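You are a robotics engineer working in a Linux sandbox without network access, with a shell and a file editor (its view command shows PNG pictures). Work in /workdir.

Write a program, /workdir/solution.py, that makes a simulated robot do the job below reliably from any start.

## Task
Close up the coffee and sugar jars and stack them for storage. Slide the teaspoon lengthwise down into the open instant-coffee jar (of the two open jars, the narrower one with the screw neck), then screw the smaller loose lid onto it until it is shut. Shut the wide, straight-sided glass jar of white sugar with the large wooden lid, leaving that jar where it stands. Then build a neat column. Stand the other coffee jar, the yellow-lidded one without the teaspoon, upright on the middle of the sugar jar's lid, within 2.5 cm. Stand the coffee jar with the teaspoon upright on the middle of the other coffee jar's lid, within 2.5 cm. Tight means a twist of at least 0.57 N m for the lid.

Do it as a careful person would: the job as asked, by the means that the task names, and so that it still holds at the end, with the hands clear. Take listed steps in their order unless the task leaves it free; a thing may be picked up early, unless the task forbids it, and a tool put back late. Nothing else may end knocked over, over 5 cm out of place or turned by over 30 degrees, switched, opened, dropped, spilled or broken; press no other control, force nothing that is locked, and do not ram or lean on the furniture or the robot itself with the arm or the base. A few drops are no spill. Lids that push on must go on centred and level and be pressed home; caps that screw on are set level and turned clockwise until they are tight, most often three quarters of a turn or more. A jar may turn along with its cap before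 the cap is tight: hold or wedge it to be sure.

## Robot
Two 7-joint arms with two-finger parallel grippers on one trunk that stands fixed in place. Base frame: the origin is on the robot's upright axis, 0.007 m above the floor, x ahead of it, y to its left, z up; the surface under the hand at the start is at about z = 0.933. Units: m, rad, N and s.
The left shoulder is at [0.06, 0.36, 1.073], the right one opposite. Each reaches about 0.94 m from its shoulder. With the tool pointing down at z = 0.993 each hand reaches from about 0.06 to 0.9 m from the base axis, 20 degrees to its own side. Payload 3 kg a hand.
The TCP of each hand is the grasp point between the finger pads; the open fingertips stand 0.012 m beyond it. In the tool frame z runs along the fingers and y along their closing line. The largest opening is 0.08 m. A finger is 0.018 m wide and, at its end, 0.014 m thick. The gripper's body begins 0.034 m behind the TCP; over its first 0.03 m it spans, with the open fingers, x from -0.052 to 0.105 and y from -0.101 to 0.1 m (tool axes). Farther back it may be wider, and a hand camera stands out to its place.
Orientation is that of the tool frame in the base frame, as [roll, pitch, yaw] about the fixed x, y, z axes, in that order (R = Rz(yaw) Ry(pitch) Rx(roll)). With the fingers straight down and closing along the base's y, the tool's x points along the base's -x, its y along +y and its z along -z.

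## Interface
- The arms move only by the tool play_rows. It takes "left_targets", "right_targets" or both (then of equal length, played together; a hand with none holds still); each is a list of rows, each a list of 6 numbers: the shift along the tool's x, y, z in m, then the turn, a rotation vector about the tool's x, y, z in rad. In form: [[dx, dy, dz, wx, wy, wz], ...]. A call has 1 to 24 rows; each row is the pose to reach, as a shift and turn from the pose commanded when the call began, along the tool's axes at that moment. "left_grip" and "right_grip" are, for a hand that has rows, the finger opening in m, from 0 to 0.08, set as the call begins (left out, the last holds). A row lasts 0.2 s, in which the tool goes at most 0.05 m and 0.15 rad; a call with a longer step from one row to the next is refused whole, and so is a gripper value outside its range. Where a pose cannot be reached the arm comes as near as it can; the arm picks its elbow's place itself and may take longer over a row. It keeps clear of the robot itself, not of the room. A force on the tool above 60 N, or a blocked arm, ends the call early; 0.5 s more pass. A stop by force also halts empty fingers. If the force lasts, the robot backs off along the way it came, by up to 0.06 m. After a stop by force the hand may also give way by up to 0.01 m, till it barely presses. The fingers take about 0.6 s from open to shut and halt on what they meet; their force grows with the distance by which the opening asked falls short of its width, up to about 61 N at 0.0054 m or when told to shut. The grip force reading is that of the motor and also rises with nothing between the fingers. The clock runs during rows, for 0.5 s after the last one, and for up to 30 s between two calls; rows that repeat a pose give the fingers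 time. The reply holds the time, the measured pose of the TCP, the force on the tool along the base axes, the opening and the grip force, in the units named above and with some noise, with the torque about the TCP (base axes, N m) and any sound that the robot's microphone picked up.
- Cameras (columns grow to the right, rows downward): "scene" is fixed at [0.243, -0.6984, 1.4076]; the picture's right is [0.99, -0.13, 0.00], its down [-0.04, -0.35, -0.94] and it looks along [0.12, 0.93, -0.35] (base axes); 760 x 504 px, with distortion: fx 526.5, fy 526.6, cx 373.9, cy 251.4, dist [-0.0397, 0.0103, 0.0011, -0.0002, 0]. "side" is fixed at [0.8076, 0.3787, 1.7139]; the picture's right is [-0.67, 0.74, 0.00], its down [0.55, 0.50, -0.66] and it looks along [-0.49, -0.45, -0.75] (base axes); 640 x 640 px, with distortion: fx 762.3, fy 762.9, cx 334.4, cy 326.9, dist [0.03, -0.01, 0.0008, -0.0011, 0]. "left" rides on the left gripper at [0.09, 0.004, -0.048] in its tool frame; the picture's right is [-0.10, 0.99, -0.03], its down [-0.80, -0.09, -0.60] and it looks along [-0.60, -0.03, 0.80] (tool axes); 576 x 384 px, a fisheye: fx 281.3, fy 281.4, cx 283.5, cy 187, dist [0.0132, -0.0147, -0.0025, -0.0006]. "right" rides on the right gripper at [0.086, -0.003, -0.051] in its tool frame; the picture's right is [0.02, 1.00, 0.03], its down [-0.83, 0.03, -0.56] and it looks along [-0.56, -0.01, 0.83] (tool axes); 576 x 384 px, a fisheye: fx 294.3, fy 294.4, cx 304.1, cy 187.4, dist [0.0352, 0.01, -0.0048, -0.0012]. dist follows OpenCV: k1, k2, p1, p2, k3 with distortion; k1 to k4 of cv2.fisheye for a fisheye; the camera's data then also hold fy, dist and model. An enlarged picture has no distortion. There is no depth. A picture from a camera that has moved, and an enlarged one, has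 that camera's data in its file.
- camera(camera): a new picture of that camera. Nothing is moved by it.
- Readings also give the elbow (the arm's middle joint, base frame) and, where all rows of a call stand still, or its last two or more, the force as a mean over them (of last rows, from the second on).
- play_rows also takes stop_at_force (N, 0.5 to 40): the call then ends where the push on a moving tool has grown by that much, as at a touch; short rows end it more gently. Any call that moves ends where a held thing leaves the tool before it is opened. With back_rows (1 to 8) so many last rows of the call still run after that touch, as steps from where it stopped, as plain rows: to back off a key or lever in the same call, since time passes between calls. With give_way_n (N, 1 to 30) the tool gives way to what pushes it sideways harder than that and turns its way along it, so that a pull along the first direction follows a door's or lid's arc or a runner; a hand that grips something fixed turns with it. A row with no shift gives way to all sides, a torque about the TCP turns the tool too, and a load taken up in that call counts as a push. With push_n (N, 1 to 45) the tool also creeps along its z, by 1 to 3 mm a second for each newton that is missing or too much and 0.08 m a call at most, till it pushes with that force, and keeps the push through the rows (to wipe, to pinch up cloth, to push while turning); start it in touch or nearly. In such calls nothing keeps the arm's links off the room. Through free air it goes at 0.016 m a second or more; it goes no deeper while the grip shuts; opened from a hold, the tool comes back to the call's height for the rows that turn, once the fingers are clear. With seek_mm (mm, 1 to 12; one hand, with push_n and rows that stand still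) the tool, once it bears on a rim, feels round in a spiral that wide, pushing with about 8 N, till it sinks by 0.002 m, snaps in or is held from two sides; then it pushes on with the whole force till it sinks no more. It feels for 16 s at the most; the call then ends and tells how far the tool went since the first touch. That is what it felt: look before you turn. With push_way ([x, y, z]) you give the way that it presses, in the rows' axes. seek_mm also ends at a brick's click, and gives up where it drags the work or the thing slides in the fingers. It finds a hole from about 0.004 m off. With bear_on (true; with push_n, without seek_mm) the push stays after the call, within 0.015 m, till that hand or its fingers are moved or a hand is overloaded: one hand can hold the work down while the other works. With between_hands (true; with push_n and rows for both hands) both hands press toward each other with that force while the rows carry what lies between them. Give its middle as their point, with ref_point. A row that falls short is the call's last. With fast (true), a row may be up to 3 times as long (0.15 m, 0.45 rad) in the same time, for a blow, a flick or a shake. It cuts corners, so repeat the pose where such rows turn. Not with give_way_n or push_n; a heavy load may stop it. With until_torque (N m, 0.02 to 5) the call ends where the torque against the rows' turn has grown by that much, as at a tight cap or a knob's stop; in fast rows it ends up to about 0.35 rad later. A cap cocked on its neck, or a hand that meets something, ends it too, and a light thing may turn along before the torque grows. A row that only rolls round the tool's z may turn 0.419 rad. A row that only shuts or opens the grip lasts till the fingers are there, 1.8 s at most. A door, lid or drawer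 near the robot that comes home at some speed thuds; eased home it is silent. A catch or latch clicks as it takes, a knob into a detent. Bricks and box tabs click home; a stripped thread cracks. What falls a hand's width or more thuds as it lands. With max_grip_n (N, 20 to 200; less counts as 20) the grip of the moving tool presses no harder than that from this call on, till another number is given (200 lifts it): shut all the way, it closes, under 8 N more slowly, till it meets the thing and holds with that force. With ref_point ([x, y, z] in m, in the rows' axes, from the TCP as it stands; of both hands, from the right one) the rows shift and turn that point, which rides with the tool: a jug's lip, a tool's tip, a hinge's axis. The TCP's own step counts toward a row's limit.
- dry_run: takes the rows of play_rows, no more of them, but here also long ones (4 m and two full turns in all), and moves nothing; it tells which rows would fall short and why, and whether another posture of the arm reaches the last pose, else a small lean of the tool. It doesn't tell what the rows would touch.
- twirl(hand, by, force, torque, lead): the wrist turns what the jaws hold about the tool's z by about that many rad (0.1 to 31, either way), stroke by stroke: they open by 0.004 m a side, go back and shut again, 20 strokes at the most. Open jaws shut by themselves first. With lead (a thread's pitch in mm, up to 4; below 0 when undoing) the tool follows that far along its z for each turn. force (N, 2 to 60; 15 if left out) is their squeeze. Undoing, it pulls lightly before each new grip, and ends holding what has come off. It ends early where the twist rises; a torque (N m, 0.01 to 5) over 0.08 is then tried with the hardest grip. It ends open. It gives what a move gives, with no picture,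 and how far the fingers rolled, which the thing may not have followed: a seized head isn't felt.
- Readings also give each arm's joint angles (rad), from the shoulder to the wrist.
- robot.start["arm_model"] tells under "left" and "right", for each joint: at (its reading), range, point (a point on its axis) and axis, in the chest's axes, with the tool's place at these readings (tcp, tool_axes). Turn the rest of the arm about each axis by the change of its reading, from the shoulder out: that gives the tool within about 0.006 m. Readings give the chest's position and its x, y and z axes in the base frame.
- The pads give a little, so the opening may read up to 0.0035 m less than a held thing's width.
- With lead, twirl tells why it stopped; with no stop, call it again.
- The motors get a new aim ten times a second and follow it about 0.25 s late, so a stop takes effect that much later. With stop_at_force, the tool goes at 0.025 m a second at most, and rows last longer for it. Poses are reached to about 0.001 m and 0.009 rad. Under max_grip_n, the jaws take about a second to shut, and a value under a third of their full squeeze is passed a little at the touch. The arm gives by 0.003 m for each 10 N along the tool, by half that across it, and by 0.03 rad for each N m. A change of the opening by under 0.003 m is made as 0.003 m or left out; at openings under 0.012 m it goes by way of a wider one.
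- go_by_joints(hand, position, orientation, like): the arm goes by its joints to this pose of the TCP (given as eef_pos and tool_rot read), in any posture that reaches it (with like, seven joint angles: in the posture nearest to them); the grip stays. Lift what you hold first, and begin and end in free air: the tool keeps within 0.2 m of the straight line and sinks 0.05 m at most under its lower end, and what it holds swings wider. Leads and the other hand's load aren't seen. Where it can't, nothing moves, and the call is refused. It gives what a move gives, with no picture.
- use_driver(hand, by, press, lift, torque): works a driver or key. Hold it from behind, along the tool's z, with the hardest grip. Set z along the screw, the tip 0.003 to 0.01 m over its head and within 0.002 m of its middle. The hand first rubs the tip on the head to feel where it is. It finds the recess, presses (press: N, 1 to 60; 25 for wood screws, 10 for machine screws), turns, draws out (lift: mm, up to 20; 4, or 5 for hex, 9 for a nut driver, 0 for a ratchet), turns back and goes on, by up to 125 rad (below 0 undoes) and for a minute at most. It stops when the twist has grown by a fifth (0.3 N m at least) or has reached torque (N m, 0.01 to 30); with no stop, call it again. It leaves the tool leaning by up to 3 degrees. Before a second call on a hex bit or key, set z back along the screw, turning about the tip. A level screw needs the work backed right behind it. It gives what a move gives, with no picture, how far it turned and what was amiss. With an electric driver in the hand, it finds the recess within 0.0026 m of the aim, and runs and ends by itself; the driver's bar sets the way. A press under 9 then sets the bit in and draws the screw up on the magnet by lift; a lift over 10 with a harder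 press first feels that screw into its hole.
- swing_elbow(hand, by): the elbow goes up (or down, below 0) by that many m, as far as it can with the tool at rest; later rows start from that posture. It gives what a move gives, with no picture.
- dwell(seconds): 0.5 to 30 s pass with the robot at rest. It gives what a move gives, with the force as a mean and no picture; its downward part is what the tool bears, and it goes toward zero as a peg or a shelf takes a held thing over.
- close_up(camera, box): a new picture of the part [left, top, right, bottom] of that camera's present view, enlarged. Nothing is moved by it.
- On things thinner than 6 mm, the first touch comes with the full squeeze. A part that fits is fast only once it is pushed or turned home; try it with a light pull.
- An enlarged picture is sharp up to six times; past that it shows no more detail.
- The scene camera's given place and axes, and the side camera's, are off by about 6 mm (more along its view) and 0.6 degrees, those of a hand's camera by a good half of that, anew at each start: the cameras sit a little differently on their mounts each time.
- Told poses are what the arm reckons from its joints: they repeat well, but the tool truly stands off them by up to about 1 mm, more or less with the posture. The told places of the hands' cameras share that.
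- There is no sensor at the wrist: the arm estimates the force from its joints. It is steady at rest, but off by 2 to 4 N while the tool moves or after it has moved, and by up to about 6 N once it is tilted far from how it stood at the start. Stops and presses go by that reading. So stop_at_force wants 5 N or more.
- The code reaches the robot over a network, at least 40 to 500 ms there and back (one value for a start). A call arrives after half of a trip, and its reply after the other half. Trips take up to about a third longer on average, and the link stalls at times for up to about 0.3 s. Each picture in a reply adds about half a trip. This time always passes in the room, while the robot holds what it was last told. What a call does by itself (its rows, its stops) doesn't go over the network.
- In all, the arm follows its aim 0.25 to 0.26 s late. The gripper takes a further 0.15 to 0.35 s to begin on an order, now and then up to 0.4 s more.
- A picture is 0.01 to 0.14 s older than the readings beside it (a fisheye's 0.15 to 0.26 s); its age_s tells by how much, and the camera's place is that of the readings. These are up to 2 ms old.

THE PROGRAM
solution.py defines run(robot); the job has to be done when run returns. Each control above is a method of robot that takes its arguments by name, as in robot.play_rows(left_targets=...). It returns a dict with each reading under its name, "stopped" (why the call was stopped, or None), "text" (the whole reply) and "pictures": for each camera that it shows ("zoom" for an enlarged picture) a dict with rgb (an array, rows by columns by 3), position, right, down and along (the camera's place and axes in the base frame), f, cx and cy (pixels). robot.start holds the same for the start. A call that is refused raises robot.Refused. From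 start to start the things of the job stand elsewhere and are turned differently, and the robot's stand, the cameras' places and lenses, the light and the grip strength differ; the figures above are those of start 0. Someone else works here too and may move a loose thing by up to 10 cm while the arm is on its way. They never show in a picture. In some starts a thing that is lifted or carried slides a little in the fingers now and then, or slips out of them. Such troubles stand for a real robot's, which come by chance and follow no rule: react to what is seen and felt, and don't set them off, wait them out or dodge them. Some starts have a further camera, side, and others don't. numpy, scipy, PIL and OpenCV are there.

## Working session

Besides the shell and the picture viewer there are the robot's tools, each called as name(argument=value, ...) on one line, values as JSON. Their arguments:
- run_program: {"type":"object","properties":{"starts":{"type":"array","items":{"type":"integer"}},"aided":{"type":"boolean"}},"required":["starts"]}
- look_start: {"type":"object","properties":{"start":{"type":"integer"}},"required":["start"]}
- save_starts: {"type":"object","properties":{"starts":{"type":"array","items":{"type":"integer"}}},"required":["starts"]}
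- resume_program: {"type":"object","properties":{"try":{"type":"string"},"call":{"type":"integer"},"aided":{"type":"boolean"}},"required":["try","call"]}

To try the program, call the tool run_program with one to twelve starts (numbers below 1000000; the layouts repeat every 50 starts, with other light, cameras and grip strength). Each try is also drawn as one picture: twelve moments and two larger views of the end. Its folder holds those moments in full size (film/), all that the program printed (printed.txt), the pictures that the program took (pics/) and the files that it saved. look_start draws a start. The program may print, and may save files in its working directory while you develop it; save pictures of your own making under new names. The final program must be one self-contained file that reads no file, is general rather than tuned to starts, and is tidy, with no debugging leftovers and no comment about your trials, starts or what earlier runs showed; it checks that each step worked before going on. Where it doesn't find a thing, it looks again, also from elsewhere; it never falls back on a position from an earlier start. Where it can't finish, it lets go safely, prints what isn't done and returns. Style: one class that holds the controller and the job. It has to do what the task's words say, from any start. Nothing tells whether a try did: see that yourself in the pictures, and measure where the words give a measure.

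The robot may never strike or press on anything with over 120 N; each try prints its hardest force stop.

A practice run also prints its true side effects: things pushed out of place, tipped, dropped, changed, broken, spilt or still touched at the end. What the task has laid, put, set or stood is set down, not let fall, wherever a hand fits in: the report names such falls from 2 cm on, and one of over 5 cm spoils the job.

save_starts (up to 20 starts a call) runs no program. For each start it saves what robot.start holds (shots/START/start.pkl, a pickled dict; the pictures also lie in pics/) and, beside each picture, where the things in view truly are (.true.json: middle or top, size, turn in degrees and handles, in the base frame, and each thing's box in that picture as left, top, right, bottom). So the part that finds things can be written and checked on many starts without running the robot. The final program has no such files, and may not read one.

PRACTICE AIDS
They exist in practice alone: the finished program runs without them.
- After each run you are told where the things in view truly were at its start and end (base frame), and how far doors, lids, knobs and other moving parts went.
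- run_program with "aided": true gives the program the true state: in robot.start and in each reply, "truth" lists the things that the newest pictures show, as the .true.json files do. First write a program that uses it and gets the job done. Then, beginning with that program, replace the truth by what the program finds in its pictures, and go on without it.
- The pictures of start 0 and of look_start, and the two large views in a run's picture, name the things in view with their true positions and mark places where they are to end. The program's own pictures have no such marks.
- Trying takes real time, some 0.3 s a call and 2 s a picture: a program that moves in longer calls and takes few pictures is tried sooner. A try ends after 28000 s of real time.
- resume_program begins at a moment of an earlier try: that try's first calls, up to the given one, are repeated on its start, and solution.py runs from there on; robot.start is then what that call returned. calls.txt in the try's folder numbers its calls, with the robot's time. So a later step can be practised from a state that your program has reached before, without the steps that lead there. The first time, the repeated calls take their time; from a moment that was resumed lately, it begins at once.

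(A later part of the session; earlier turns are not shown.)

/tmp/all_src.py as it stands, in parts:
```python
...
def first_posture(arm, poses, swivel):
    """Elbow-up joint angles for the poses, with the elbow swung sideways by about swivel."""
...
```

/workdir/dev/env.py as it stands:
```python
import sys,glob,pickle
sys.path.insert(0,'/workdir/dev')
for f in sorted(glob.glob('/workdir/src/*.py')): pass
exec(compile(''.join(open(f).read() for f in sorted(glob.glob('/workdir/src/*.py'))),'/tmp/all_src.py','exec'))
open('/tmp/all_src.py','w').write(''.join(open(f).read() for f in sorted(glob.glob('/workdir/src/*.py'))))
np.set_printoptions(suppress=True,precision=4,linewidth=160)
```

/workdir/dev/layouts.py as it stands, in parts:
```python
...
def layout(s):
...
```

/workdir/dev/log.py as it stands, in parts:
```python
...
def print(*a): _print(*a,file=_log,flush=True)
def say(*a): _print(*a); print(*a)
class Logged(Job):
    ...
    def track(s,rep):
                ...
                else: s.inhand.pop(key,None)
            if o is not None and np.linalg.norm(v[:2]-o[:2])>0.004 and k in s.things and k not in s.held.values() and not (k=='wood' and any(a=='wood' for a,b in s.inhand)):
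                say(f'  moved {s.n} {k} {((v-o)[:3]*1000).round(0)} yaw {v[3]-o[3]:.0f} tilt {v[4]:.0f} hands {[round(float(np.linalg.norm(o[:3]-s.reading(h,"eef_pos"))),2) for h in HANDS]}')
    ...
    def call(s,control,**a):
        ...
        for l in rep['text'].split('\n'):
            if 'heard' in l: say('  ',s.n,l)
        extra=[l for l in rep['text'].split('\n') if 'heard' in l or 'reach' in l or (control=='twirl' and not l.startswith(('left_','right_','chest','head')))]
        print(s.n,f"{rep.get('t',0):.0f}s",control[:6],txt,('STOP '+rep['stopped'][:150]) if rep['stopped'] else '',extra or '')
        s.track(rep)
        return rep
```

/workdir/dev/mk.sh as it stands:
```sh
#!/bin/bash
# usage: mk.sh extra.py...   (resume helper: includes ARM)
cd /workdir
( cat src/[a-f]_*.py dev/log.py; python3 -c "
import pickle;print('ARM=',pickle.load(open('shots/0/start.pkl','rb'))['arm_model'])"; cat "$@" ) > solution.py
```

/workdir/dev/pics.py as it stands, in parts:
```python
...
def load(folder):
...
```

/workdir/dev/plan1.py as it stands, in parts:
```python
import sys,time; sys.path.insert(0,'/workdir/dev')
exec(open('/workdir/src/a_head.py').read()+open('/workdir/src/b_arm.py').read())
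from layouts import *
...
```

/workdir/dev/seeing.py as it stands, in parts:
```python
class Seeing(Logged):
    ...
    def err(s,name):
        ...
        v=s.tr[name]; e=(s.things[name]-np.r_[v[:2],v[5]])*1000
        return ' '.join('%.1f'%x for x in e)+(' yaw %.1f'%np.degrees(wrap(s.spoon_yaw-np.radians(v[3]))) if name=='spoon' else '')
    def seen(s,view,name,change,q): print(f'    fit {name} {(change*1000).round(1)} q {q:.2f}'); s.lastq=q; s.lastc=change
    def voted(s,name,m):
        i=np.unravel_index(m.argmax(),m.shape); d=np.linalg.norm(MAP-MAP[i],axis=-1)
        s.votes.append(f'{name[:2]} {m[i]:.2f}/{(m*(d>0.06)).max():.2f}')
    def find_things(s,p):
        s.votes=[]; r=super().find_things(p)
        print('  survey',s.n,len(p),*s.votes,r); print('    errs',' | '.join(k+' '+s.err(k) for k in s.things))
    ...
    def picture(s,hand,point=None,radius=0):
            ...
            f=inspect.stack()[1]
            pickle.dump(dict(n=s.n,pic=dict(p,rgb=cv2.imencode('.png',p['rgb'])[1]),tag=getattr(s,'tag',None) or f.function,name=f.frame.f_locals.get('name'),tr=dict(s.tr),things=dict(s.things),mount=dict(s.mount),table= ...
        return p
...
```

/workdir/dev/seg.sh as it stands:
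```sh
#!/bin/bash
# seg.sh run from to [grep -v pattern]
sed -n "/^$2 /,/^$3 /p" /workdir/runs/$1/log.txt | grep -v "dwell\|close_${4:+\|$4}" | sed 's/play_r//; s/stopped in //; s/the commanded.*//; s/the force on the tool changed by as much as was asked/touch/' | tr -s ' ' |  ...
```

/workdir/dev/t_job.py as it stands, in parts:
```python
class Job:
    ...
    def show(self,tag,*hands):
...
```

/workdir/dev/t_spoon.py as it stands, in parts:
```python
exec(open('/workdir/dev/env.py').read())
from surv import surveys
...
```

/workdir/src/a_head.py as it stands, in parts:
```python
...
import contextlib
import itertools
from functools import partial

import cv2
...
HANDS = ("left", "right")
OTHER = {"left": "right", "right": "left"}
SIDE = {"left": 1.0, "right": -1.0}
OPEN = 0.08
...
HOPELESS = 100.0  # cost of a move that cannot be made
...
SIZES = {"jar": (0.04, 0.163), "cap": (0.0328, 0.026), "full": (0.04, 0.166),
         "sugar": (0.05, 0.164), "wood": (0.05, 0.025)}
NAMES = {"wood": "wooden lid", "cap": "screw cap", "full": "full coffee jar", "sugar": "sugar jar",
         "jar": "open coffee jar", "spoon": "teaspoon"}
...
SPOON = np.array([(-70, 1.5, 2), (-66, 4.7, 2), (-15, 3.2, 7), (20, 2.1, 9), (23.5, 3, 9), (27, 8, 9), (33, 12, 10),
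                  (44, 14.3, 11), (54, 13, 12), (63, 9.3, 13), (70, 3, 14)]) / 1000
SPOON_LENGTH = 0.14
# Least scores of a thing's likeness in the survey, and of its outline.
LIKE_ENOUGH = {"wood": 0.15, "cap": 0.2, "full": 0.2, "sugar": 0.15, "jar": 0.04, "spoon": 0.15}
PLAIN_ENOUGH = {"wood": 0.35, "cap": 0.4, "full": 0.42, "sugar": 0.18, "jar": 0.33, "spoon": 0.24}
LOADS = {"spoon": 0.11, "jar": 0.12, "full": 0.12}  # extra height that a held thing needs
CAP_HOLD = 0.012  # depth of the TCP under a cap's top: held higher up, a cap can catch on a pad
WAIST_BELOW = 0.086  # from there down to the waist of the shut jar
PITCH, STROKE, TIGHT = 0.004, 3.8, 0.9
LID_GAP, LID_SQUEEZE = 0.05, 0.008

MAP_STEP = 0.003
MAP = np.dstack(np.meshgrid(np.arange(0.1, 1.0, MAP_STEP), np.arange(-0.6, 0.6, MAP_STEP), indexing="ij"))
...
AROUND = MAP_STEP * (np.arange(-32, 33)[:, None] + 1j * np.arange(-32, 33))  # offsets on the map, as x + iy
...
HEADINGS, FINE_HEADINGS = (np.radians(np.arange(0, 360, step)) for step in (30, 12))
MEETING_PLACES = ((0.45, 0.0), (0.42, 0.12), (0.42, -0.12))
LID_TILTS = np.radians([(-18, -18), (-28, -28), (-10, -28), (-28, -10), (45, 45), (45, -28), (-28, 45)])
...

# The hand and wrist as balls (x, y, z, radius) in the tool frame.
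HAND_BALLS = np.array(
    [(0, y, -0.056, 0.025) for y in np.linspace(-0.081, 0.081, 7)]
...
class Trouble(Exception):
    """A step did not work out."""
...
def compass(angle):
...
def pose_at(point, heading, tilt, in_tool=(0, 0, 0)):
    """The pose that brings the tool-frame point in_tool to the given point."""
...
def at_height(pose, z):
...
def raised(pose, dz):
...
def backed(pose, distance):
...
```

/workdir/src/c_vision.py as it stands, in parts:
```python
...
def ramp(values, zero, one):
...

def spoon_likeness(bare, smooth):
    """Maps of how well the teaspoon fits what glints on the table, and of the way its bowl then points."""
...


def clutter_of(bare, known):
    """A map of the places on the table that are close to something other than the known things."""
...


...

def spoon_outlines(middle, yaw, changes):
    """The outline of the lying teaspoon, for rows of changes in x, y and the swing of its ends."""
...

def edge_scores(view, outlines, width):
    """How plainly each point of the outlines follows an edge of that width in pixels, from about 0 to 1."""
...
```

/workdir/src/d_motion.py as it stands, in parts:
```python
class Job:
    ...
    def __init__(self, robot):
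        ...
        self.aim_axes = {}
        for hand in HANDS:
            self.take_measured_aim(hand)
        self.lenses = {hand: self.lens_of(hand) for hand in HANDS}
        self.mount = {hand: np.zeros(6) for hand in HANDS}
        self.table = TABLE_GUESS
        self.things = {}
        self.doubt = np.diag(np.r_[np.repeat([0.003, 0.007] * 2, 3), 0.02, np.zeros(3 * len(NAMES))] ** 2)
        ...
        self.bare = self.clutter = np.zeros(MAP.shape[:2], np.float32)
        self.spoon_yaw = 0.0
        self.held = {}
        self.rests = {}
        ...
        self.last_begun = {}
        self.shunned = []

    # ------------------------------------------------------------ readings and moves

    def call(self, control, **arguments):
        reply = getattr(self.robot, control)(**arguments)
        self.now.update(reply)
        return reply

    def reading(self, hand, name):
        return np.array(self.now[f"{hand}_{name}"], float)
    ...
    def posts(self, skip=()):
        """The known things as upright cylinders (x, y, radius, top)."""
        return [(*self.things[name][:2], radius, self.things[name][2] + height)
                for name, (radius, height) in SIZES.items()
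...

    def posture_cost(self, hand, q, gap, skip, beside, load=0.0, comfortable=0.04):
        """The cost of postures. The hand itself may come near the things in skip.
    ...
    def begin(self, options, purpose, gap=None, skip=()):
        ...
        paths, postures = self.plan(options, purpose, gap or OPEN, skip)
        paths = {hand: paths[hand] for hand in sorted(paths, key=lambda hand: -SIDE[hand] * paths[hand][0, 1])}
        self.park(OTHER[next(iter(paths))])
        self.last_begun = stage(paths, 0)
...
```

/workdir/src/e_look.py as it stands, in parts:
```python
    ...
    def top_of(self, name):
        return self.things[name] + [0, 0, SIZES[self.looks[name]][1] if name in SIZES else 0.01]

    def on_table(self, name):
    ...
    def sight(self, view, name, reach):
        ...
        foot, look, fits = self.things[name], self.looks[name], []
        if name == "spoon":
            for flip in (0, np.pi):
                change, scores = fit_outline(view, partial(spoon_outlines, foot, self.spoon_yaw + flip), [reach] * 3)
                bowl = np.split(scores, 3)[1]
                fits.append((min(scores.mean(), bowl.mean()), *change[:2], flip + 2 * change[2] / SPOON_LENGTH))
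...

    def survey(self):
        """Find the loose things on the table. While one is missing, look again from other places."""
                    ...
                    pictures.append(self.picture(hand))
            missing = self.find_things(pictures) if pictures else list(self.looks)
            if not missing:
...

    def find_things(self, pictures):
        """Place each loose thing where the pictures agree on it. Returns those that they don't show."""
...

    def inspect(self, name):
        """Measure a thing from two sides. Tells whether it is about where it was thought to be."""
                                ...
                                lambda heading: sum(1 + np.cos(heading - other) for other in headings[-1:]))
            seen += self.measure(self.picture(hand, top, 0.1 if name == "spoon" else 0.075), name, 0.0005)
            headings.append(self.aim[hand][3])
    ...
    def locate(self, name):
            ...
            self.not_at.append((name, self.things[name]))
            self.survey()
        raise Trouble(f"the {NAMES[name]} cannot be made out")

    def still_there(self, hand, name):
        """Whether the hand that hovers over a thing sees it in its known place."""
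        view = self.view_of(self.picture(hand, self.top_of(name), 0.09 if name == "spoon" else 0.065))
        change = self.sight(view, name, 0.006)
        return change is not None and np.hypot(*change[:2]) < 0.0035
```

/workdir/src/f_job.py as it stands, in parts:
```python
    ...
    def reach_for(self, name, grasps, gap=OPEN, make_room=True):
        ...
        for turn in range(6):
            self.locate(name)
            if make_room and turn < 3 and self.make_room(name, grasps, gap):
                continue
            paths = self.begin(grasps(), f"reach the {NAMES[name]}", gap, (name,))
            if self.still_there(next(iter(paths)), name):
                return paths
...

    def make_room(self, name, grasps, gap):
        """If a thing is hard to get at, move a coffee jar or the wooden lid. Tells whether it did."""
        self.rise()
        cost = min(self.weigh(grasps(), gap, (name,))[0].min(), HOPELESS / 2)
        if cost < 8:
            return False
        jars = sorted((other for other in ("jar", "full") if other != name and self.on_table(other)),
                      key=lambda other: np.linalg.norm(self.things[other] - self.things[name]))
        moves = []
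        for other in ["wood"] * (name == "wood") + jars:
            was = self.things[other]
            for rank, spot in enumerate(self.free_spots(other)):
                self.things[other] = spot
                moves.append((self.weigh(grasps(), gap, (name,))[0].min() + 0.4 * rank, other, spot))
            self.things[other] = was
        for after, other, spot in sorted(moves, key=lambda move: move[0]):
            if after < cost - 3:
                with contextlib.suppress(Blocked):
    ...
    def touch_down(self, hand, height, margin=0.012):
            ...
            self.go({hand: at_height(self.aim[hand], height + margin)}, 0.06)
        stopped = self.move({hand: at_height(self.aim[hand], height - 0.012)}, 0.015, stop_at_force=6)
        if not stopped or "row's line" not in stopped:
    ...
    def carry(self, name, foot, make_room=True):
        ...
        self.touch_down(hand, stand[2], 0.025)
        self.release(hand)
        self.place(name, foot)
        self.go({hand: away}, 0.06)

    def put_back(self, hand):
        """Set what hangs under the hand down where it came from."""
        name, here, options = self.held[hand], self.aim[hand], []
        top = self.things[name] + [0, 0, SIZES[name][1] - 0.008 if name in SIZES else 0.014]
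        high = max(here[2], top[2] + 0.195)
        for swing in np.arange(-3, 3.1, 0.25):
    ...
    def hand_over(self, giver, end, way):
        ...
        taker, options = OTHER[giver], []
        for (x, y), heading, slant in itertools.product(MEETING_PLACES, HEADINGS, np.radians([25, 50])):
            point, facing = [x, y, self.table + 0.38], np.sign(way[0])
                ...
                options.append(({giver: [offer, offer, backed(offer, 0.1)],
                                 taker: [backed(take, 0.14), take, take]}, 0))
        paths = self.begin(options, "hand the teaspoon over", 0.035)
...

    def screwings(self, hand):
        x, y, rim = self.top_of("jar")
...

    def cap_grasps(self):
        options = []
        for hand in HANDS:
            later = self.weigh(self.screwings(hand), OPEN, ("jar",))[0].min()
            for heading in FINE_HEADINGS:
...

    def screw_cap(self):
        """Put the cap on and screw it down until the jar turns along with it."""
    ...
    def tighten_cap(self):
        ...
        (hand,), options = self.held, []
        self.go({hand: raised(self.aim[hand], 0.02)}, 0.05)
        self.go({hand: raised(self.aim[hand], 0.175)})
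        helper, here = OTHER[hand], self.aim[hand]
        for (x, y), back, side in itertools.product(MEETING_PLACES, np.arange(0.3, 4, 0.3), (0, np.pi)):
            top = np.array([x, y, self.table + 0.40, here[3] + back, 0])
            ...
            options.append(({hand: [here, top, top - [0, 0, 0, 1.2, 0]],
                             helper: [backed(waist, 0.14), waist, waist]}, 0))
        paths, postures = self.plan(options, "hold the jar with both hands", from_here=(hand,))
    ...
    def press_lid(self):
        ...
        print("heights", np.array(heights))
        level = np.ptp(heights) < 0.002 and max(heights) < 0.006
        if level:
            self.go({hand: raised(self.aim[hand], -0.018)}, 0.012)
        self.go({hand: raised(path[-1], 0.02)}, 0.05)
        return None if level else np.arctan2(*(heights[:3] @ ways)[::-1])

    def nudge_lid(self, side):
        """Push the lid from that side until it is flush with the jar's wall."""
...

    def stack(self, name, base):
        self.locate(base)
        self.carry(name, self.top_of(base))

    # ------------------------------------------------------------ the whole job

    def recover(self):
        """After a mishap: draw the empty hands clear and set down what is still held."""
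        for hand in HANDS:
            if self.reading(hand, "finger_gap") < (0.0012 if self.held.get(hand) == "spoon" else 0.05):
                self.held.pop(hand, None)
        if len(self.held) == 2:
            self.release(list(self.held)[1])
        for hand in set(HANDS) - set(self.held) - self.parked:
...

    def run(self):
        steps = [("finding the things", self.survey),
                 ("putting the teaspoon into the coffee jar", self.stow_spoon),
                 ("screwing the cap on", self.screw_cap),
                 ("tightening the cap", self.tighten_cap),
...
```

```bash
cd /workdir && cat > dev/ed.py <<'EOF'
class Ed:
    def __init__(s,p): s.p='/workdir/'+p; s.s=open(s.p).read()
    def sub(s,a,b,n=1):
        assert s.s.count(a)==n or (n==0 and a in s.s),(s.s.count(a),a); s.s=s.s.replace(a,b); return s
    def between(s,a,b,new):
        i=s.s.index(a); j=s.s.index(b,i) if b else len(s.s); s.s=s.s[:i]+new+s.s[j:]; return s
    def __enter__(s): return s
    def __exit__(s,t,*a):
        if t is None: open(s.p,'w').write(s.s)
EOF
python3 - <<'EOF'
import sys; sys.path.insert(0,'/workdir/dev')
from ed import Ed
with Ed('src/a_head.py') as e:
    e.sub('''SPOON_LENGTH = 0.14
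''','''SPOON_LENGTH = 0.14
# The same for a shut coffee jar on its side, from its foot to the top of its cap.
FALLEN = np.array([(-70, 40, 43), (-45, 40, 43), (-15, 37, 43), (20, 40, 43), (50, 31, 42), (57, 32.7, 42),
                   (83, 32.7, 42), (83, 26, 59), (83, 14, 69), (83, 1, 72)]) / 1000
PROFILES = {"spoon": SPOON, "fallen": FALLEN}
''')
    e.sub('"jar": 0.04, "spoon": 0.15}','"jar": 0.04, "spoon": 0.15, "fallen": 0.15}')
    e.sub('"jar": 0.33, "spoon": 0.24}','"jar": 0.33, "spoon": 0.24, "fallen": 0.2}')
    e.sub('MEETING_PLACES = ((0.45, 0.0), (0.42, 0.12), (0.42, -0.12))','MEETING_PLACES = np.array([(0.45, 0.0), (0.42, 0.12), (0.42, -0.12), (0.54, 0.04)])')
with Ed('src/c_vision.py') as e:
    e.between('def spoon_likeness','def clutter_of','''def spoon_likeness(bare, smooth, along, across):
    """A map of how well the teaspoon, laid one way, fits what glints on the table."""
    inside = abs(across) < np.interp(along, *SPOON.T[:2], left=-1, right=-1) + 0.001
    stem, bowl = (1 - patch_mean(smooth, inside & part) for part in (along < 0.015, abs(across) > 0.007))
    left, right = (patch_mean(bare, (abs(along + 0.022) < 0.028) & (abs(across - aside) < 0.005))
                   for aside in (0.018, -0.018))
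    ahead, behind = (patch_mean(smooth, (abs(along - end) < 0.005) & (abs(across) < 0.01)) for end in (0.085, -0.085))
    return stem * bowl * left * right * (0.2 + 0.8 * ahead) * (0.4 + 0.6 * behind)


def fallen_likeness(bare, yellow, along, across):
    """The same for a coffee jar on its side."""
    neck, cap, beyond = (patch_mean(yellow, (abs(along - middle) < half) & (abs(across) < 0.027))
                         for middle, half in ((0.04, 0.008), (0.07, 0.01), (0.093, 0.003)))
    body = 1 - patch_mean(bare, (abs(along + 0.02) < 0.055) & (abs(across) < 0.036))
    return cap ** 2 * body ** 2 * (1 - neck) * (1 - beyond)


def lying_likeness(views, cues, look, table):
    """Maps of how well a lying thing fits the views, and of the way it then points."""
    fit, cue, height = (spoon_likeness, "smooth", 0.005) if look == "spoon" else (fallen_likeness, "yellow", 0.05)
    layers = [ramp(cue_map(views, cues, kind, table + height), 0.15, 0.7) for kind in ("table", cue)]
    yaws = np.radians(np.arange(0, 360, 8))
    maps = [fit(*layers, turned.real, turned.imag) for turned in AROUND * np.exp(-1j * yaws)[:, None, None]]
    return np.max(maps, axis=0), yaws[np.argmax(maps, axis=0)]


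''')
    e.between('def spoon_outlines','def edge_scores','''def lying_outlines(look, middle, yaw, changes):
    """The outline of a lying thing, for rows of changes in x, y and the swing of its ends."""
    corners = PROFILES[look]
    run = np.r_[0, np.linalg.norm(np.diff(corners[:, :2], axis=0), axis=1).cumsum()]
    along, half, height = (np.interp(np.linspace(0, run[-1], 60), run, column) for column in corners.T)
    flat = (np.r_[along + 1j * half, (along - 1j * half)[::-1]] * np.exp(1j * (yaw + changes[:, 2:] / along[-1]))
            + changes[:, :1] + 1j * changes[:, 1:2])
    return middle + np.dstack([flat.real, flat.imag, np.tile(np.r_[height, height[::-1]], (len(changes), 1))])


''')
with Ed('src/d_motion.py') as e:
    e.sub('        self.spoon_yaw = 0.0\n','        self.yaws = {}\n')
    e.sub('        self.shunned = []\n','        self.shunned = []\n        self.lid_caught = False\n')
    e.sub('''        self.now.update(reply)
''','''        self.now.update(reply)
        for sound in re.findall(r"\\b(snap|pop)\\b", "".join(re.findall("heard:.*", reply["text"]))):
            self.lid_caught = sound == "snap"
''')
    e.sub('''                else:
                    self.take_measured_aim(hand)
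            if stopped:
                return stopped
''','''                else:
                    self.take_measured_aim(hand)
            if stopped:
                return stopped
''')
    e.between('        return [(*self.things[name][:2], radius','    def posture_cost','''        posts = []
        for name in SIZES.keys() & self.things.keys() - {*skip, *self.held.values()}:
            (radius, height), place = SIZES[name], self.things[name]
            if self.looks[name] == "fallen":
                posts += [(*(place[:2] + along * compass(self.yaws[name])), radius, place[2] + 2 * radius)
                          for along in (-0.05, 0, 0.05)]
            else:
                posts.append((*place[:2], radius, place[2] + height))
        return posts

''')
    e.sub('''        paths = {hand: paths[hand] for hand in sorted(paths, key=lambda hand: -SIDE[hand] * paths[hand][0, 1])}
''','''        order = sorted(paths, key=lambda hand: (hand not in self.held, -SIDE[hand] * paths[hand][0, 1]))
        paths = {hand: paths[hand] for hand in order}
''')
    e.sub("self.park(OTHER[next(iter(paths))])","self.park(OTHER[order[0]])")
with Ed('src/a_head.py') as e: e.sub('import itertools\n','import itertools\nimport re\n')
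with Ed('src/e_look.py') as e:
    e.sub('''        return self.things[name] + [0, 0, SIZES[self.looks[name]][1] if name in SIZES else 0.01]
''','''        """The middle of a standing thing's top, or of a lying thing's outline."""
        look = self.looks[name]
        return self.things[name] + [0, 0, SIZES[look][1] if look in SIZES else np.median(PROFILES[look][:, 2])]
''')
    e.between('        if name == "spoon":\n            for flip','        else:\n            change, scores','''        if look in PROFILES:
            for flip in (0, np.pi) if look == "spoon" else (0,):
                outlines = partial(lying_outlines, look, foot, self.yaws[name] + flip)
                change, scores = fit_outline(view, outlines, (reach, reach, reach))
                head = np.split(scores, 3)[1]
                fits.append((min(scores.mean(), head.mean()), *change[:2], flip + change[2] / PROFILES[look][-1, 0]))
''')
    e.sub('''        if name == "spoon":
            self.spoon_yaw += change[2]
''','''        self.yaws[name] += change[2]
''')
    e.sub('def survey(self):','def survey(self, lost=None):')
    e.sub('self.find_things(pictures) if','self.find_things(pictures, lost) if')
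    e.between('    def find_things','    def inspect','''    def find_things(self, pictures, lost):
        """Place the things on the table, and the lost one last. Returns those that the pictures don't show."""
        cues = [cues_of(self.view_of(picture), self.table) for picture in pictures]
        wanted = [name for name in self.looks if self.on_table(name) and name not in (lost, *self.held.values())
                  and (name != "sugar" or self.on_table("wood"))] + [lost] * bool(lost)
        for name in list(wanted):
            taken = [place for other, place in self.things.items() if other not in (*wanted, *self.held.values())]
            looks = ("full", "fallen") if self.looks[name] in ("full", "fallen") else (self.looks[name],)
            if any(self.find(name, look, pictures, cues, taken) for look in looks):
                wanted.remove(name)
        self.bare = cue_map([self.view_of(picture) for picture in pictures], cues, "table", self.table + 0.005)
        self.clutter = clutter_of(self.bare, list(self.things.values()))
        return wanted

    def find(self, name, look, pictures, cues, taken):
        """Place a thing where the pictures agree on that look, off the taken places. Tells whether they do."""
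        views, yaws = [self.view_of(picture) for picture in pictures], np.zeros(MAP.shape[:2])
        if look in PROFILES:
            votes, yaws = lying_likeness(views, cues, look, self.table)
        else:
            votes = vote(views, [likeness(view, cue, look, self.table) for view, cue in zip(views, cues)],
                         self.table + SIZES[look][1], 1.0)
        apart = distance_map(taken)
        votes *= (apart > 0.05) / (1 + (apart * len(taken) / (0.5 + 0.25 * len(taken))) ** 4)
        odds = votes * (votes > LIKE_ENOUGH[look])
        if name in self.things:
            odds *= 1 + 3 * ramp(distance_map(self.things[name]), 0.05, 0.02)
        for place in (place for other, place in self.not_at if other == name):
            odds *= np.where(distance_map(place) < 0.05, 0.2, 1)
        self.voted(name + look[:2], votes)
        if not odds.any():
            return False
        best = np.unravel_index(odds.argmax(), odds.shape)
        self.place(name, np.r_[MAP[best], self.table])
        self.looks[name], self.yaws[name] = look, yaws[best]
        for picture, view in zip(pictures, views):
            if look in ("wood", "cap", "full") and coverage(view, self.top_of(name)[2])[best] > 0.45:
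                self.measure(picture, name, 0.0012)
        return True

''')
    e.sub('0.1 if name == "spoon" else 0.075','0.11 if self.looks[name] in PROFILES else 0.075')
    e.sub('0.09 if name == "spoon" else 0.065','0.1 if self.looks[name] in PROFILES else 0.065')
    e.sub('''            self.survey()
        raise''','''            self.survey(lost=name)
        raise''')
    e.sub("np.hypot(*change[:2]) < 0.0035","np.hypot(*change[:2]) < 0.005")
    e.sub("self.sight(view, name, 0.006)","self.sight(view, name, 0.008)")
with Ed('src/f_job.py') as e:
    e.sub('self.spoon_yaw','self.yaws["spoon"]',0)
    e.sub('''            self.locate(name)
            if make_room and''','''            self.locate(name)
            if self.looks[name] == "fallen":
                self.stand_up(name)
                continue
            if make_room and''')
    e.between('        jars = sorted(','            was = self','''        moves = []
        for other in filter(self.on_table, ["wood"] * (name == "wood") + ["full", "jar"]):
''')
    e.sub("+ 0.4 * rank, other, spot))","+ 0.4 * rank\n                              + 1.5 * (self.looks[other] == \"jar\"), other, spot))")
    e.sub("0.015, stop_at_force=6)","0.008, stop_at_force=6)")
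    e.sub('''    def put_back(self, hand):''','''    def stand_up(self, name):
        """Take a fallen jar by its cap and raise it, with the edge of its foot just over the table."""
        def raisings():
            (radius, height), yaw, options = SIZES[name], self.yaws[name], []
            angles = np.linspace(0, np.pi / 2, 5)
            caps = self.things[name] + np.c_[np.outer((height / 2 - CAP_HOLD) * np.cos(angles), compass(yaw)),
                                             (radius - 0.002) * np.cos(angles) + (height - 0.004) * np.sin(angles)]
            for hand, (turn, tilt) in itertools.product(HANDS, RAISING_GRIPS):
                arc = [pose_at(cap, yaw + turn, tilt + np.cos(turn) * angle, (0, 0, 0.003))
                       for cap, angle in zip(caps, angles)]
                options.append(({hand: [raised(arc[0], 0.08), *arc, raised(backed(arc[-1], 0.06), 0.03)]}, 0))
            return options

        if self.make_room(name, raisings, OPEN, {"full", "jar"} - {name}):
            return
        (hand, (_, grasp, *arc, away)), = self.begin(raisings(), f"raise the {NAMES[name]}", OPEN, (name,)).items()
        self.creep({hand: grasp})
        self.seize(hand, name, 0.054, 0.072)
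        for pose in arc:
            self.go({hand: pose}, 0.06)
        self.touch_down(hand, arc[-1][2] - 0.008)
        self.release(hand)
        self.looks[name] = "full"
        self.place(name, self.things[name])
        self.go({hand: away}, 0.06)

    def put_back(self, hand):''')
    e.sub('self.make_room(name, grasps, gap):','self.make_room(name, grasps, gap, {"full", "jar"} | {name} & {"wood"}):')
    e.sub('''def make_room(self, name, grasps, gap):
        """If a thing is hard to get at, move a coffee jar or the wooden lid. Tells whether it did."""''','''def make_room(self, name, grasps, gap, movable):
        """If a thing is hard to get at, shift one of the movable things. Tells whether it did."""''')
    e.sub('filter(self.on_table, ["wood"] * (name == "wood") + ["full", "jar"])','filter(self.on_table, sorted(movable))')
    e.sub('''        self.release(hand)
        self.go({hand: away}, 0.06)

    # ------------------------------------------------------------ the teaspoon''','''        self.release(hand)
        self.place(name, self.things[name])
        self.go({hand: away}, 0.06)

    def meeting_places(self):
        """Places for the hands to meet, each with a price that is low over bare table."""
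        return zip(MEETING_PLACES, 2 * (1 - on_map(patch_mean(self.bare, ring(0, 0.09)), MEETING_PLACES)))

    # ------------------------------------------------------------ the teaspoon''')
    e.sub("for (x, y), heading, slant in itertools.product(MEETING_PLACES,","for ((x, y), price), heading, slant in itertools.product(self.meeting_places(),")
    e.sub("taker: [backed(take, 0.14), take, take]}, 0))","taker: [backed(take, 0.14), take, take]}, price))")
    e.between('    def screwings','    def cap_grasps','''    def screwings(self, hands, stroke=STROKE):
        x, y, top = self.top_of("jar")
        keys = ((0.13, 0), (-CAP_HOLD, 0), (-CAP_HOLD, stroke), (0.19, stroke))
        return [({hand: [[x, y, top + height, heading - turn, 0] for height, turn in keys]}, 0)
                for hand, heading in itertools.product(hands, FINE_HEADINGS)]

''')
    e.sub("self.weigh(self.screwings(hand),","self.weigh(self.screwings([hand]),")
    e.between('    def screw_cap','        self.go({hand: raised(self.aim[hand], 0.02)}, 0.05)','''    def set_cap(self):
        (hand, (hover, grasp, _)), = self.reach_for("cap", self.cap_grasps).items()
        self.creep({hand: grasp})
        self.seize(hand, "cap", 0.058, 0.072)
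        self.go({hand: hover}, 0.06)
        path = self.reach_for("jar", partial(self.screwings, [hand]), make_room=False)[hand]
        self.seat_cap(hand, raised(path[1], 0.006))
        self.held[hand] = "jar"
        self.looks["jar"] = "full"
        del self.things["cap"], self.looks["cap"]

    def hand_on_cap(self, stroke):
        """The hand that holds the cap on its jar. If none does, one takes it with room for that stroke."""
        if not self.held:
            (hand, path), = self.reach_for("jar", partial(self.screwings, HANDS, stroke)).items()
            self.go({hand: raised(path[1], 0.05)}, 0.08)
            self.creep({hand: raised(path[1], -0.003)})
            self.seize(hand, "jar", 0.058, 0.072)
        return next(iter(self.held))

    def screw_cap(self):
        """Screw the cap down until it sinks no more and the jar turns along with it."""
        hand, drop = self.hand_on_cap(STROKE), PITCH * STROKE / (2 * np.pi)
        start = at_height(self.aim[hand], self.table + SIZES["jar"][1] - CAP_HOLD + 0.001)
        for stroke in range(4):
            if stroke:
                self.release(hand)
                self.go({hand: start}, 0.2)
                self.seize(hand, "jar", 0.058, 0.072)
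            self.go({hand: raised(self.aim[hand], -0.0035)}, 0.02)
            before = self.measured(hand)[2]
            self.go({hand: self.aim[hand] - [0, 0, drop, STROKE, 0]})
            self.go({hand: at_height(self.aim[hand], self.measured(hand)[2])}, 0.02)
            print("sunk", before - self.aim[hand][2])
            if stroke and before - self.aim[hand][2] < 0.8 * drop:
                return
        raise Trouble("the cap does not run down its thread")

    def tighten_cap(self):
        """Lift the jar by its cap, take its waist with the other hand and twist the cap tight."""
        hand, options = self.hand_on_cap(0), []
''')
    e.sub("for (x, y), back, side in itertools.product(MEETING_PLACES, np.arange(0.3, 4, 0.3), (0, np.pi)):","for ((x, y), price), back, side in itertools.product(self.meeting_places(), np.arange(-2.1, 4, 0.3), (0, np.pi)):")
    e.sub("helper: [backed(waist, 0.14), waist, waist]}, 0))","helper: [backed(waist, 0.14), waist, waist]}, price))")
    e.between('        level = np.ptp(heights)','        self.go({hand: raised(path[-1], 0.02)}, 0.05)','''        level = self.lid_caught or np.ptp(heights) < 0.0025 and max(heights) < 0.006
        if level:
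            self.push_down(hand)
''')
    e.sub('''    def nudge_lid''','''    def push_down(self, hand):
        """Press harder and harder, until the lid has snapped in under a firm push or the most is reached."""
        unloaded = self.feel(hand)[2]
        for _ in range(12):
            push = self.feel(hand)[2] - unloaded
            if push > (FIRM_PUSH if self.lid_caught else MOST_PUSH):
                return
            self.go({hand: raised(self.aim[hand], -min(0.008, (MOST_PUSH + 3 - push) / 3500))}, 0.012)
        raise Trouble("the wooden lid could not be pressed home")

    def nudge_lid''')
    e.between('    def stack(','    # ------------------------------------------------------------ the whole job','''    def stack(self, name, base):
        self.locate(base)
        if self.on_table(base):
            self.stack(base, "wood") if base == "full" else self.shut_sugar()
        for _ in range(3):
            if not self.on_table(name):
                self.locate(name)
                if np.linalg.norm(self.things[name] - self.top_of(base)) < 0.012:
                    return
            self.carry(name, self.top_of(base))
        raise Trouble(f"the {NAMES[name]} does not stand on the middle of the {NAMES[base]}")

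''')
    e.between('        for hand in HANDS:\n            if self.reading(hand, "finger_gap") <','        if len(self.held) == 2','''        self.call("dwell", seconds=2)
        for hand, name in list(self.held.items()):
            if self.reading(hand, "finger_gap") < (0.0012 if name == "spoon" else 0.05):
                del self.held[hand]
                self.place(name, self.things[name])
            elif name != "spoon" and np.linalg.norm(self.aim[hand][:3] - self.top_of(name) + [0, 0, CAP_HOLD]) < 0.012:
                self.release(hand)
''')
with Ed('src/a_head.py') as e:
    e.sub('LID_GAP, LID_SQUEEZE = 0.05, 0.008\n','LID_GAP, LID_SQUEEZE = 0.05, 0.008\nFIRM_PUSH, MOST_PUSH = 25, 50\n')
    e.sub('''
# The hand and wrist as balls''','''# Grips on a fallen jar's cap: turn of the camera side from the cap's top, and tilt.
RAISING_GRIPS = np.radians([(0, -15), (0, -28), (180, 45), (180, 58)])

# The hand and wrist as balls''')
with Ed('dev/seeing.py') as e:
    e.sub("s.spoon_yaw-","s.yaws['spoon']-").sub("yaw=s.spoon_yaw","yaw=s.yaws.get('spoon'),yaws=dict(s.yaws)")
    e.sub("def find_things(s,p):","def find_things(s,p,lost):").sub("super().find_things(p)","super().find_things(p,lost)").sub("{name[:2]} {m[i]","{name[:2]}{name[-2:] if name[-2:]!=name[:2] else str()} {m[i]")
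    e.between("    def stack(","def run(","    def push_down(s,hand):\n        super().push_down(hand); (print if s.lid_caught else say)('  pressed',s.reading(hand,'contact_force')[2],'caught',s.lid_caught)\n")
with Ed('dev/log.py') as e:
    e.sub("if 'heard' in l: say(","if 'heard' in l and (s.lid_caught is False or 'snap' not in l): say(")
    e.sub("        s.track(rep)\n","        if rep['stopped'] and 'limit' in rep['stopped']: print('   joints',[r(h,'joint angles') for h in hs])\n        s.track(rep)\n")
    e.sub("and k not in s.held.values() and not (","and k not in s.held.values() and not getattr(s,'dragging',0) and not (")
with Ed('dev/seeing.py') as e:
    e.sub("    def push_down(","""    def drag_lid(s,spot):
        say('  drag',s.n,spot[:2]); super().drag_lid(spot); s.dragging=0
    def touch_down(s,hand,*a):
        import inspect
        s.dragging=inspect.stack()[1].function=='drag_lid'; return super().touch_down(hand,*a)
    def push_down(""")
EOF
dev/mk.sh dev/seeing.py && python3 -c "import solution" && python3 -m pyflakes solution.py 2>/dev/null | head
```

```text
(no output)
```

run_program(starts=[10,0], aided=true)

```text
start 10: the program ran to its end; ended at 667 s after 336 calls; force stops 0; side effects: none; picture: runs/035_start10/film.png
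truly, at the start (base frame, m): teaspoon middle [0.34, 0.041, 0.937], turned 138.0 degrees; coffee jar top [0.31, 0.204, 0.934], turned 37.0 degrees; coffee jar middle [0.31, 0.204, 1.011], turned 37.0 degrees; glass storage jar middle [0.362, -0.267, 1.012], turned 98.0 degrees; coffee jar middle [0.487, -0.04, 1.011], turned 36.0 degrees; lid middle [0.249, -0.128, 0.943], turned -91.0 degrees; lid middle [0.487, -0.04, 1.083], turned 36.0 degrees; lid middle [0.446, 0.268, 0.943], turned -87.0 degrees
truly, at the end (base frame, m): teaspoon middle [0.367, -0.271, 1.343], turned -16.0 degrees; coffee jar top [0.364, -0.269, 1.28], turned -73.0 degrees; coffee jar middle [0.364, -0.269, 1.357], turned -73.0 degrees; glass storage jar middle [0.362, -0.267, 1.012], turned 98.0 degrees; coffee jar middle [0.364, -0.269, 1.191], turned 37.0 degrees; lid middle [0.362, -0.267, 1.097], turned -90.0 degrees; lid middle [0.364, -0.269, 1.263], turned 37.0 degrees; enamel mug middle [0.305, -0.537, 0.97], turned -115.0 degrees
truly, parts that move: spray bottle trigger turns from 0 (shut) to 20 (open) degrees: -0 at the start, -0 to -0 on the way, -0 at the end
Trouble 98 while screwing the cap on: the fingers missed the open coffee jar
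  drag 178 [0.58 0.22]
   323 heard: pop
The job is done.

start 0: the program ran to its end; ended at 1337 s after 712 calls; force stops 0; side effects: none; picture: runs/035_start0/film.png
truly, at the start (base frame, m): teaspoon middle [0.359, -0.008, 0.94], turned 153.0 degrees; coffee jar top [0.372, 0.174, 0.937], turned -62.0 degrees; coffee jar middle [0.372, 0.174, 1.014], turned -62.0 degrees; glass storage jar middle [0.551, -0.052, 1.015], turned -87.0 degrees; coffee jar middle [0.546, 0.127, 1.014], turned -154.0 degrees; lid middle [0.33, -0.113, 0.945], turned -89.0 degrees; lid middle [0.546, 0.127, 1.086], turned -154.0 degrees
truly, at the end (base frame, m): teaspoon middle [0.554, -0.051, 1.346], turned 1.0 degrees; coffee jar top [0.551, -0.05, 1.283], turned -26.0 degrees; coffee jar middle [0.551, -0.05, 1.36], turned -26.0 degrees; glass storage jar middle [0.551, -0.052, 1.015], turned -87.0 degrees; coffee jar middle [0.551, -0.052, 1.194], turned -154.0 degrees; lid middle [0.551, -0.052, 1.1], turned -90.0 degrees; lid middle [0.551, -0.052, 1.266], turned -154.0 degrees; enamel mug middle [0.391, -0.51, 0.973], turned -37.0 degrees; spray bottle trigger middle [0.744, -0.443, 1.158], turned to -0.0 degrees (shut 0.0, open 20.0)
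truly, parts that move: spray bottle trigger turns from 0 (shut) to 20 (open) degrees: -0 at the start, -0 to -0 on the way, -0 at the end
  moved 35 spoon [76. 24.  0.] yaw -1 tilt 18 hands [0.03, 0.66]
Trouble 39 while putting the teaspoon into the coffee jar: the fingers missed the teaspoon
  survey 70 6 wo 0.72/0.05 ca 0.59/0.12 fu 0.62/0.03 su 0.42/0.24 ja 0.17/0.03 sp 0.70/0.23 []
  survey 103 6 wo 0.72/0.07 ca 0.59/0.12 fu 0.67/0.03 su 0.42/0.24 ja 0.16/0.03 sp 0.76/0.23 []
  slide 133 spoon l [ 4. -8.  1.] tilt 90 h 0.28
  slide 133 spoon r [2. 8. 4.] tilt 90 h 0.28
  moved 157 spoon [-6. -9. -5.] yaw 42 tilt 68 hands [0.14, 0.78]
Trouble 353 while standing the jar with the teaspoon on top: no clear way to look at the table
  survey 394 6 ca 0.61/0.01 fu 0.01/0.01 fufa 0.02/0.01 ['full']
  survey 415 5 ca 0.62/0.01 fu 0.01/0.00 fufa 0.01/0.00 ['full']
Trouble 441 while standing the jar with the teaspoon on top: not in sight: full coffee jar
Trouble 533 while standing the jar with the teaspoon on top: not in sight: full coffee jar
Trouble 621 while standing the jar with the teaspoon on top: not in sight: full coffee jar
Trouble 709 while standing the jar with the teaspoon on top: not in sight: full coffee jar
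Not done: standing the jar with the teaspoon on top
```

```bash
cd /workdir && grep "heard\|pressed" runs/035_start{10,0}/log.txt | sed 's/STOP.*\[/[/' | tr -s ' ' | cut -c1-170; dev/seg.sh 035_start0 345 354 "~"; dev/seg.sh 035_start0 32 36;  grep -n "fit spoon\|located spoon\|gate\|in hand" runs/035_start0/log.txt | tr -s ' ' | head -16 | tr '\n' ';'; grep "plan reach the wooden" runs/035_start10/log.txt
```

```text
runs/035_start10/log.txt:234 465s play_r r [ 0.379 -0.2378 1.1219] h300 t-0 F[-0.9 -1.2 0.8] Tz 0.06 g 0.0047 ['heard: snap']
runs/035_start10/log.txt: pressed 35.9 caught True
runs/035_start10/log.txt: 323 heard: pop
runs/035_start10/log.txt:323 641s play_r r [ 0.3624 -0.2686 1.4306] h20 t25 F[ 0. -0.7 -2.3] Tz 0.15 g 0.0595 ['heard: pop']
runs/035_start10/log.txt:324 642s play_r r [ 0.3624 -0.2686 1.4309] h20 t25 F[ 0. -0.9 1.5] Tz 0.06 g 0.0645 ['heard: snap']
runs/035_start0/log.txt:278 515s play_r r [ 0.5508 -0.0537 1.1247] h300 t0 F[-5.6 -8.9 43.5] Tz 0.2 g 0.0038 ['heard: snap']
runs/035_start0/log.txt: pressed 43.7 caught True
345 640s l [0.3703 0.1682 1.4591] h60 t65 F[-1.6 -0.2 -3.2] Tz -0.1 g 0.0576 
346 644s l [ 0.5465 -0.0534 1.4594] h20 t65 F[-1.3 0.7 -3. ] Tz -0.14 g 0.0576 
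347 645s l [ 0.5465 -0.0533 1.4563] h20 t65 F[-1.5 0. -2.4] Tz -0.05 g 0.0576 
348 648s l [ 0.5462 -0.0528 1.438 ] h20 t65 F[-2.1 0.8 -2.3] Tz -0.19 g 0.0576 
349 650s l [ 0.5457 -0.0525 1.4314] h20 t65 F[-2.1 0.8 -1.4] Tz -0.22 g 0.0576 STOP row 7 (left hand): touch; 
350 652s l [ 0.5456 -0.0525 1.4316] h20 t65 F[-2.4 0.9 1.6] Tz -0.21 g 0.0624 
351 653s l [ 0.5457 -0.0525 1.4314] h20 t65 F[-2.4 0.9 1.7] Tz -0.21 g 0.0799 
352 655s l [ 0.495 -0.0714 1.4869] h20 t65 F[-0.9 0.1 -0.9] Tz -0.15 g 0.0799 
 plan leave the column: best 4.20 ok 6/12 cpu 38
353 658s l [0.4405 0.1392 1.487 ] h20 t65 F[-0.7 0.4 2.1] Tz -0.1 g 0.0799 
 plan look at the table: best 101.12 ok 0/96 cpu 38
Trouble 353 while standing the jar with the teaspoon on top: no clear way to look at the table
32 60s l [ 0.3769 -0.0173 1.0045] h154 t-0 F[-1.7 1.6 1.1] Tz -0.01 g 0.0355 
 fit spoon [-1.9 1.3 -2.9] q 0.50
 there? 34 spoon True [-1.9 1.3 -2.9] q 0.50 true err 0.0 -0.3 0.2 yaw 0.4
35 63s l [ 0.3774 -0.0175 0.9569] h154 t-0 F[-1. 0.3 0.9] Tz 0.09 g 0.0355 
 moved 35 spoon [76. 24. 0.] yaw -1 tilt 18 hands [0.03, 0.66]
 ~ spoon [0.435 0.016 0.94 ] yaw 152 tilt 18 z [0.928 0.952] in l [-37. 56. 17.]
36 66s l [ 0.3777 -0.0177 0.9448] h154 t-0 F[-1.5 0.7 0.8] Tz 0.0 g 0.0355 STOP row 11 (left hand): touch; 
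54: fit spoon [ 1.6 1.5 28.6] q 0.44;60: fit spoon [-1.3 -1.6 -4.3] q 0.42;61: located spoon 0.0 -0.3 0.2 yaw 0.4;70: fit spoon [-1.9 1.3 -2.9] q 0.50;87: fit spoon [ 14.7 11.1 3154.4] q 0.03;93: fit spoon [ 15.9 16.7 3367.3] q 0.05;141: fit spoon [ 8. -5.7 -21.4] q 0.36;147: fit spoon [ 1.3 -0.2 -15.7] q 0.19;153: fit spoon [ 2.7 0. -25.7] q 0.18;203: fit spoon [ 8.7 -4.6 -54.3] q 0.17;209: fit spoon [ 12. -7.3 -41.4] q 0.26;215: fit spoon [-3.8 0.9 21.4] q 0.37;216: located spoon 2.1 -1.8 2.4 yaw -1.1;223: fit spoon [-1.3 -0.1 34.3] q 0.25;256: spoon in hand [ 2. -9. 69.];  plan reach the wooden lid: best 9.75 ok 10/60 cpu 24
  plan reach the wooden lid: best 7.28 ok 45/441 cpu 28
```

```bash
cd /workdir && python3 - <<'EOF'
import sys; sys.path.insert(0,'/workdir/dev')
from ed import Ed
with Ed('src/f_job.py') as e:
    e.sub('''                 ("screwing the cap on", self.screw_cap),''','''                 ("setting the cap on that jar", self.set_cap),
                 ("screwing the cap down", self.screw_cap),''')
    e.between('    def stack(','        raise Trouble(f"the {NAMES[name]} does not stand on','''    def stack(self, name, base):
        for _ in range(3):
            if not self.on_table(name):
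                self.locate(name)
                if np.linalg.norm(self.things[name] - self.top_of(base)) < 0.012:
                    return
            if self.on_table(name):
                self.locate(base)
            if self.on_table("wood"):
                self.shut_sugar()
            if self.on_table(base):
                self.stack(base, "wood")
            self.carry(name, self.top_of(base))
''')
EOF
grep -m1 "~ spoon" runs/035_start0/log.txt
cat > dev/t_plan.py <<'EOF'
exec(open('/workdir/dev/env.py').read())
from layouts import layout
class R: Refused=ValueError
def job(s):
    r=R(); r.start=pickle.load(open(f'shots/{s}/start.pkl','rb')); j=Job(r); L=layout(s); j.table=L['T']; j.note=lambda *a:None
    for k in NAMES:
        if k in L: j.things[k]=np.r_[L[k][:2],j.table]
    j.yaws['spoon']=L['spoon'][2]
    for h in HANDS:
        pose=np.array([[0.36,SIDE[h]*0.5,j.table+0.45,np.pi+SIDE[h]*0.5,0]])
        j.rests[h]=j.now[h+'_joint angles']=first_posture(j.arms[h],pose,np.zeros(1))[0][0]; j.take_aim(h,pose[0])
    return j
if __name__=='__main__':
  out=[]
  for s in range(40):
    j=job(s); j.things.pop('cap',None); c=[]
    for SHOULDER_LIMIT in (1.25,1.5,2.8):
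        c.append(j.weigh(j.lid_grasps(),LID_GAP,('wood',))[0].min())
        if c[0]<6: break
    if c[0]>=6: out.append(f'{s}: '+' '.join('%.0f'%x for x in c))
  print(' | '.join(out))
EOF
python3 dev/t_plan.py
```

```text
      ~ spoon [ 0.359 -0.008  0.94 ] yaw 153 tilt 0 z [0.933 0.947]
1: 6 5 4 | 6: 12 12 12 | 7: 9 9 9 | 8: 9 9 9 | 9: 7 7 7 | 10: 65 101 102 | 11: 101 101 101 | 13: 101 101 101 | 15: 102 102 102 | 16: 102 102 102 | 18: 11 11 11 | 19: 101 101 101 | 20: 8 8 7 | 26: 14 14 14 | 27: 101 102 103 | 28: 106 106 109 | 29: 107 106 109 | 30: 11 10 10 | 34: 10 10 10 | 35: 102 102 102 | 36: 107 107 107 | 39: 101 101 101
```

```bash
cd /workdir && python3 - <<'EOF'
import sys; sys.path.insert(0,'/workdir/dev')
from ed import Ed
with Ed('src/f_job.py') as e:
    e.between('        cost = min(self.weigh(grasps(), gap','        for after, other, spot','''        options, moves = grasps(), []
        cost = min(self.weigh(options, gap, (name,))[0].min(), HOPELESS / 2)
        if cost < 3 + 5 * len(options[0][0]):
            return False
        for other in filter(self.on_table, sorted(movable)):
            was = self.things[other]
            for rank, spot in enumerate(self.free_spots(other)):
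                self.things[other] = spot
                price = 0.4 * rank + 6 * np.linalg.norm(spot - was) + 1.5 * (self.looks[other] == "jar")
                moves.append((self.weigh(grasps(), gap, (name,))[0].min() + price, other, spot))
            self.things[other] = was
''')
    e.sub("if after < cost - 3:","if after < cost - 2:")
EOF
dev/seg.sh 035_start0 129 134; dev/mk.sh dev/seeing.py && python3 -c "import solution"
```

```text
129 235s l [ 0.42 -0.0127 1.4025] h450 t-50 F[ 1.2 3. -0.4] Tz 0.07 g 0.036 | r [ 0.4195 -0.1701 1.2844] h270 t-55 F[ 1.7 -0.2 0.2] Tz 0.43 g 0.0055 
 ~ spoon [ 0.421 -0.174 1.27 ] yaw -86 tilt 47 z [1.216 1.325] in r [14. -2. 5.]
130 238s l [ 0.4195 -0.1201 1.3123] h450 t-50 F[2.2 2.8 0.4] Tz -0.16 g 0.036 
 ~ spoon [ 0.42 -0.174 1.27 ] yaw -86 tilt 47 z [1.216 1.325] in l [-2. 0. 68.] in r [14. -1. 5.]
131 240s l [ 0.4195 -0.1201 1.3122] h450 t-50 F[2.5 2.7 0.2] Tz -0.11 g 0.0082 
 ~ spoon [ 0.421 -0.174 1.27 ] yaw -87 tilt 47 z [1.216 1.325] in l [-2. 1. 68.] in r [14. -1. 5.]
132 242s l [ 0.4199 -0.1201 1.3122] h450 t-50 F[3.1 2.6 0.2] Tz -0.14 g 0.0077 | r [ 0.4195 -0.1701 1.2844] h270 t-55 F[0.3 0.3 0.1] Tz 0.4 g 0.0108 
 ~ spoon [ 0.418 -0.174 1.27 ] yaw -90 tilt 48 z [1.214 1.325] in l [-2. -2. 68.] in r [14. 1. 5.]
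133 243s l [ 0.4195 -0.1203 1.312 ] h450 t-50 F[2.1 2.9 0.1] Tz -0.19 g 0.0017 | r [ 0.4194 -0.17 1.2844] h270 t-55 F[ 1.1 -0.2 0. ] Tz 0.36 g 0.0348 
 slide 133 spoon l [ 4. -8. 1.] tilt 90 h 0.28
 slide 133 spoon r [2. 8. 4.] tilt 90 h 0.28
 ~ spoon [ 0.41 -0.172 1.266] yaw -95 tilt 90 z [1.209 1.324] in l [ 2. -10. 69.] in r [16. 9. 9.]
134 245s r [ 0.4203 -0.2524 1.3422] h270 t-55 F[-0.2 0.2 -2. ] Tz 0.14 g 0.0348 
```

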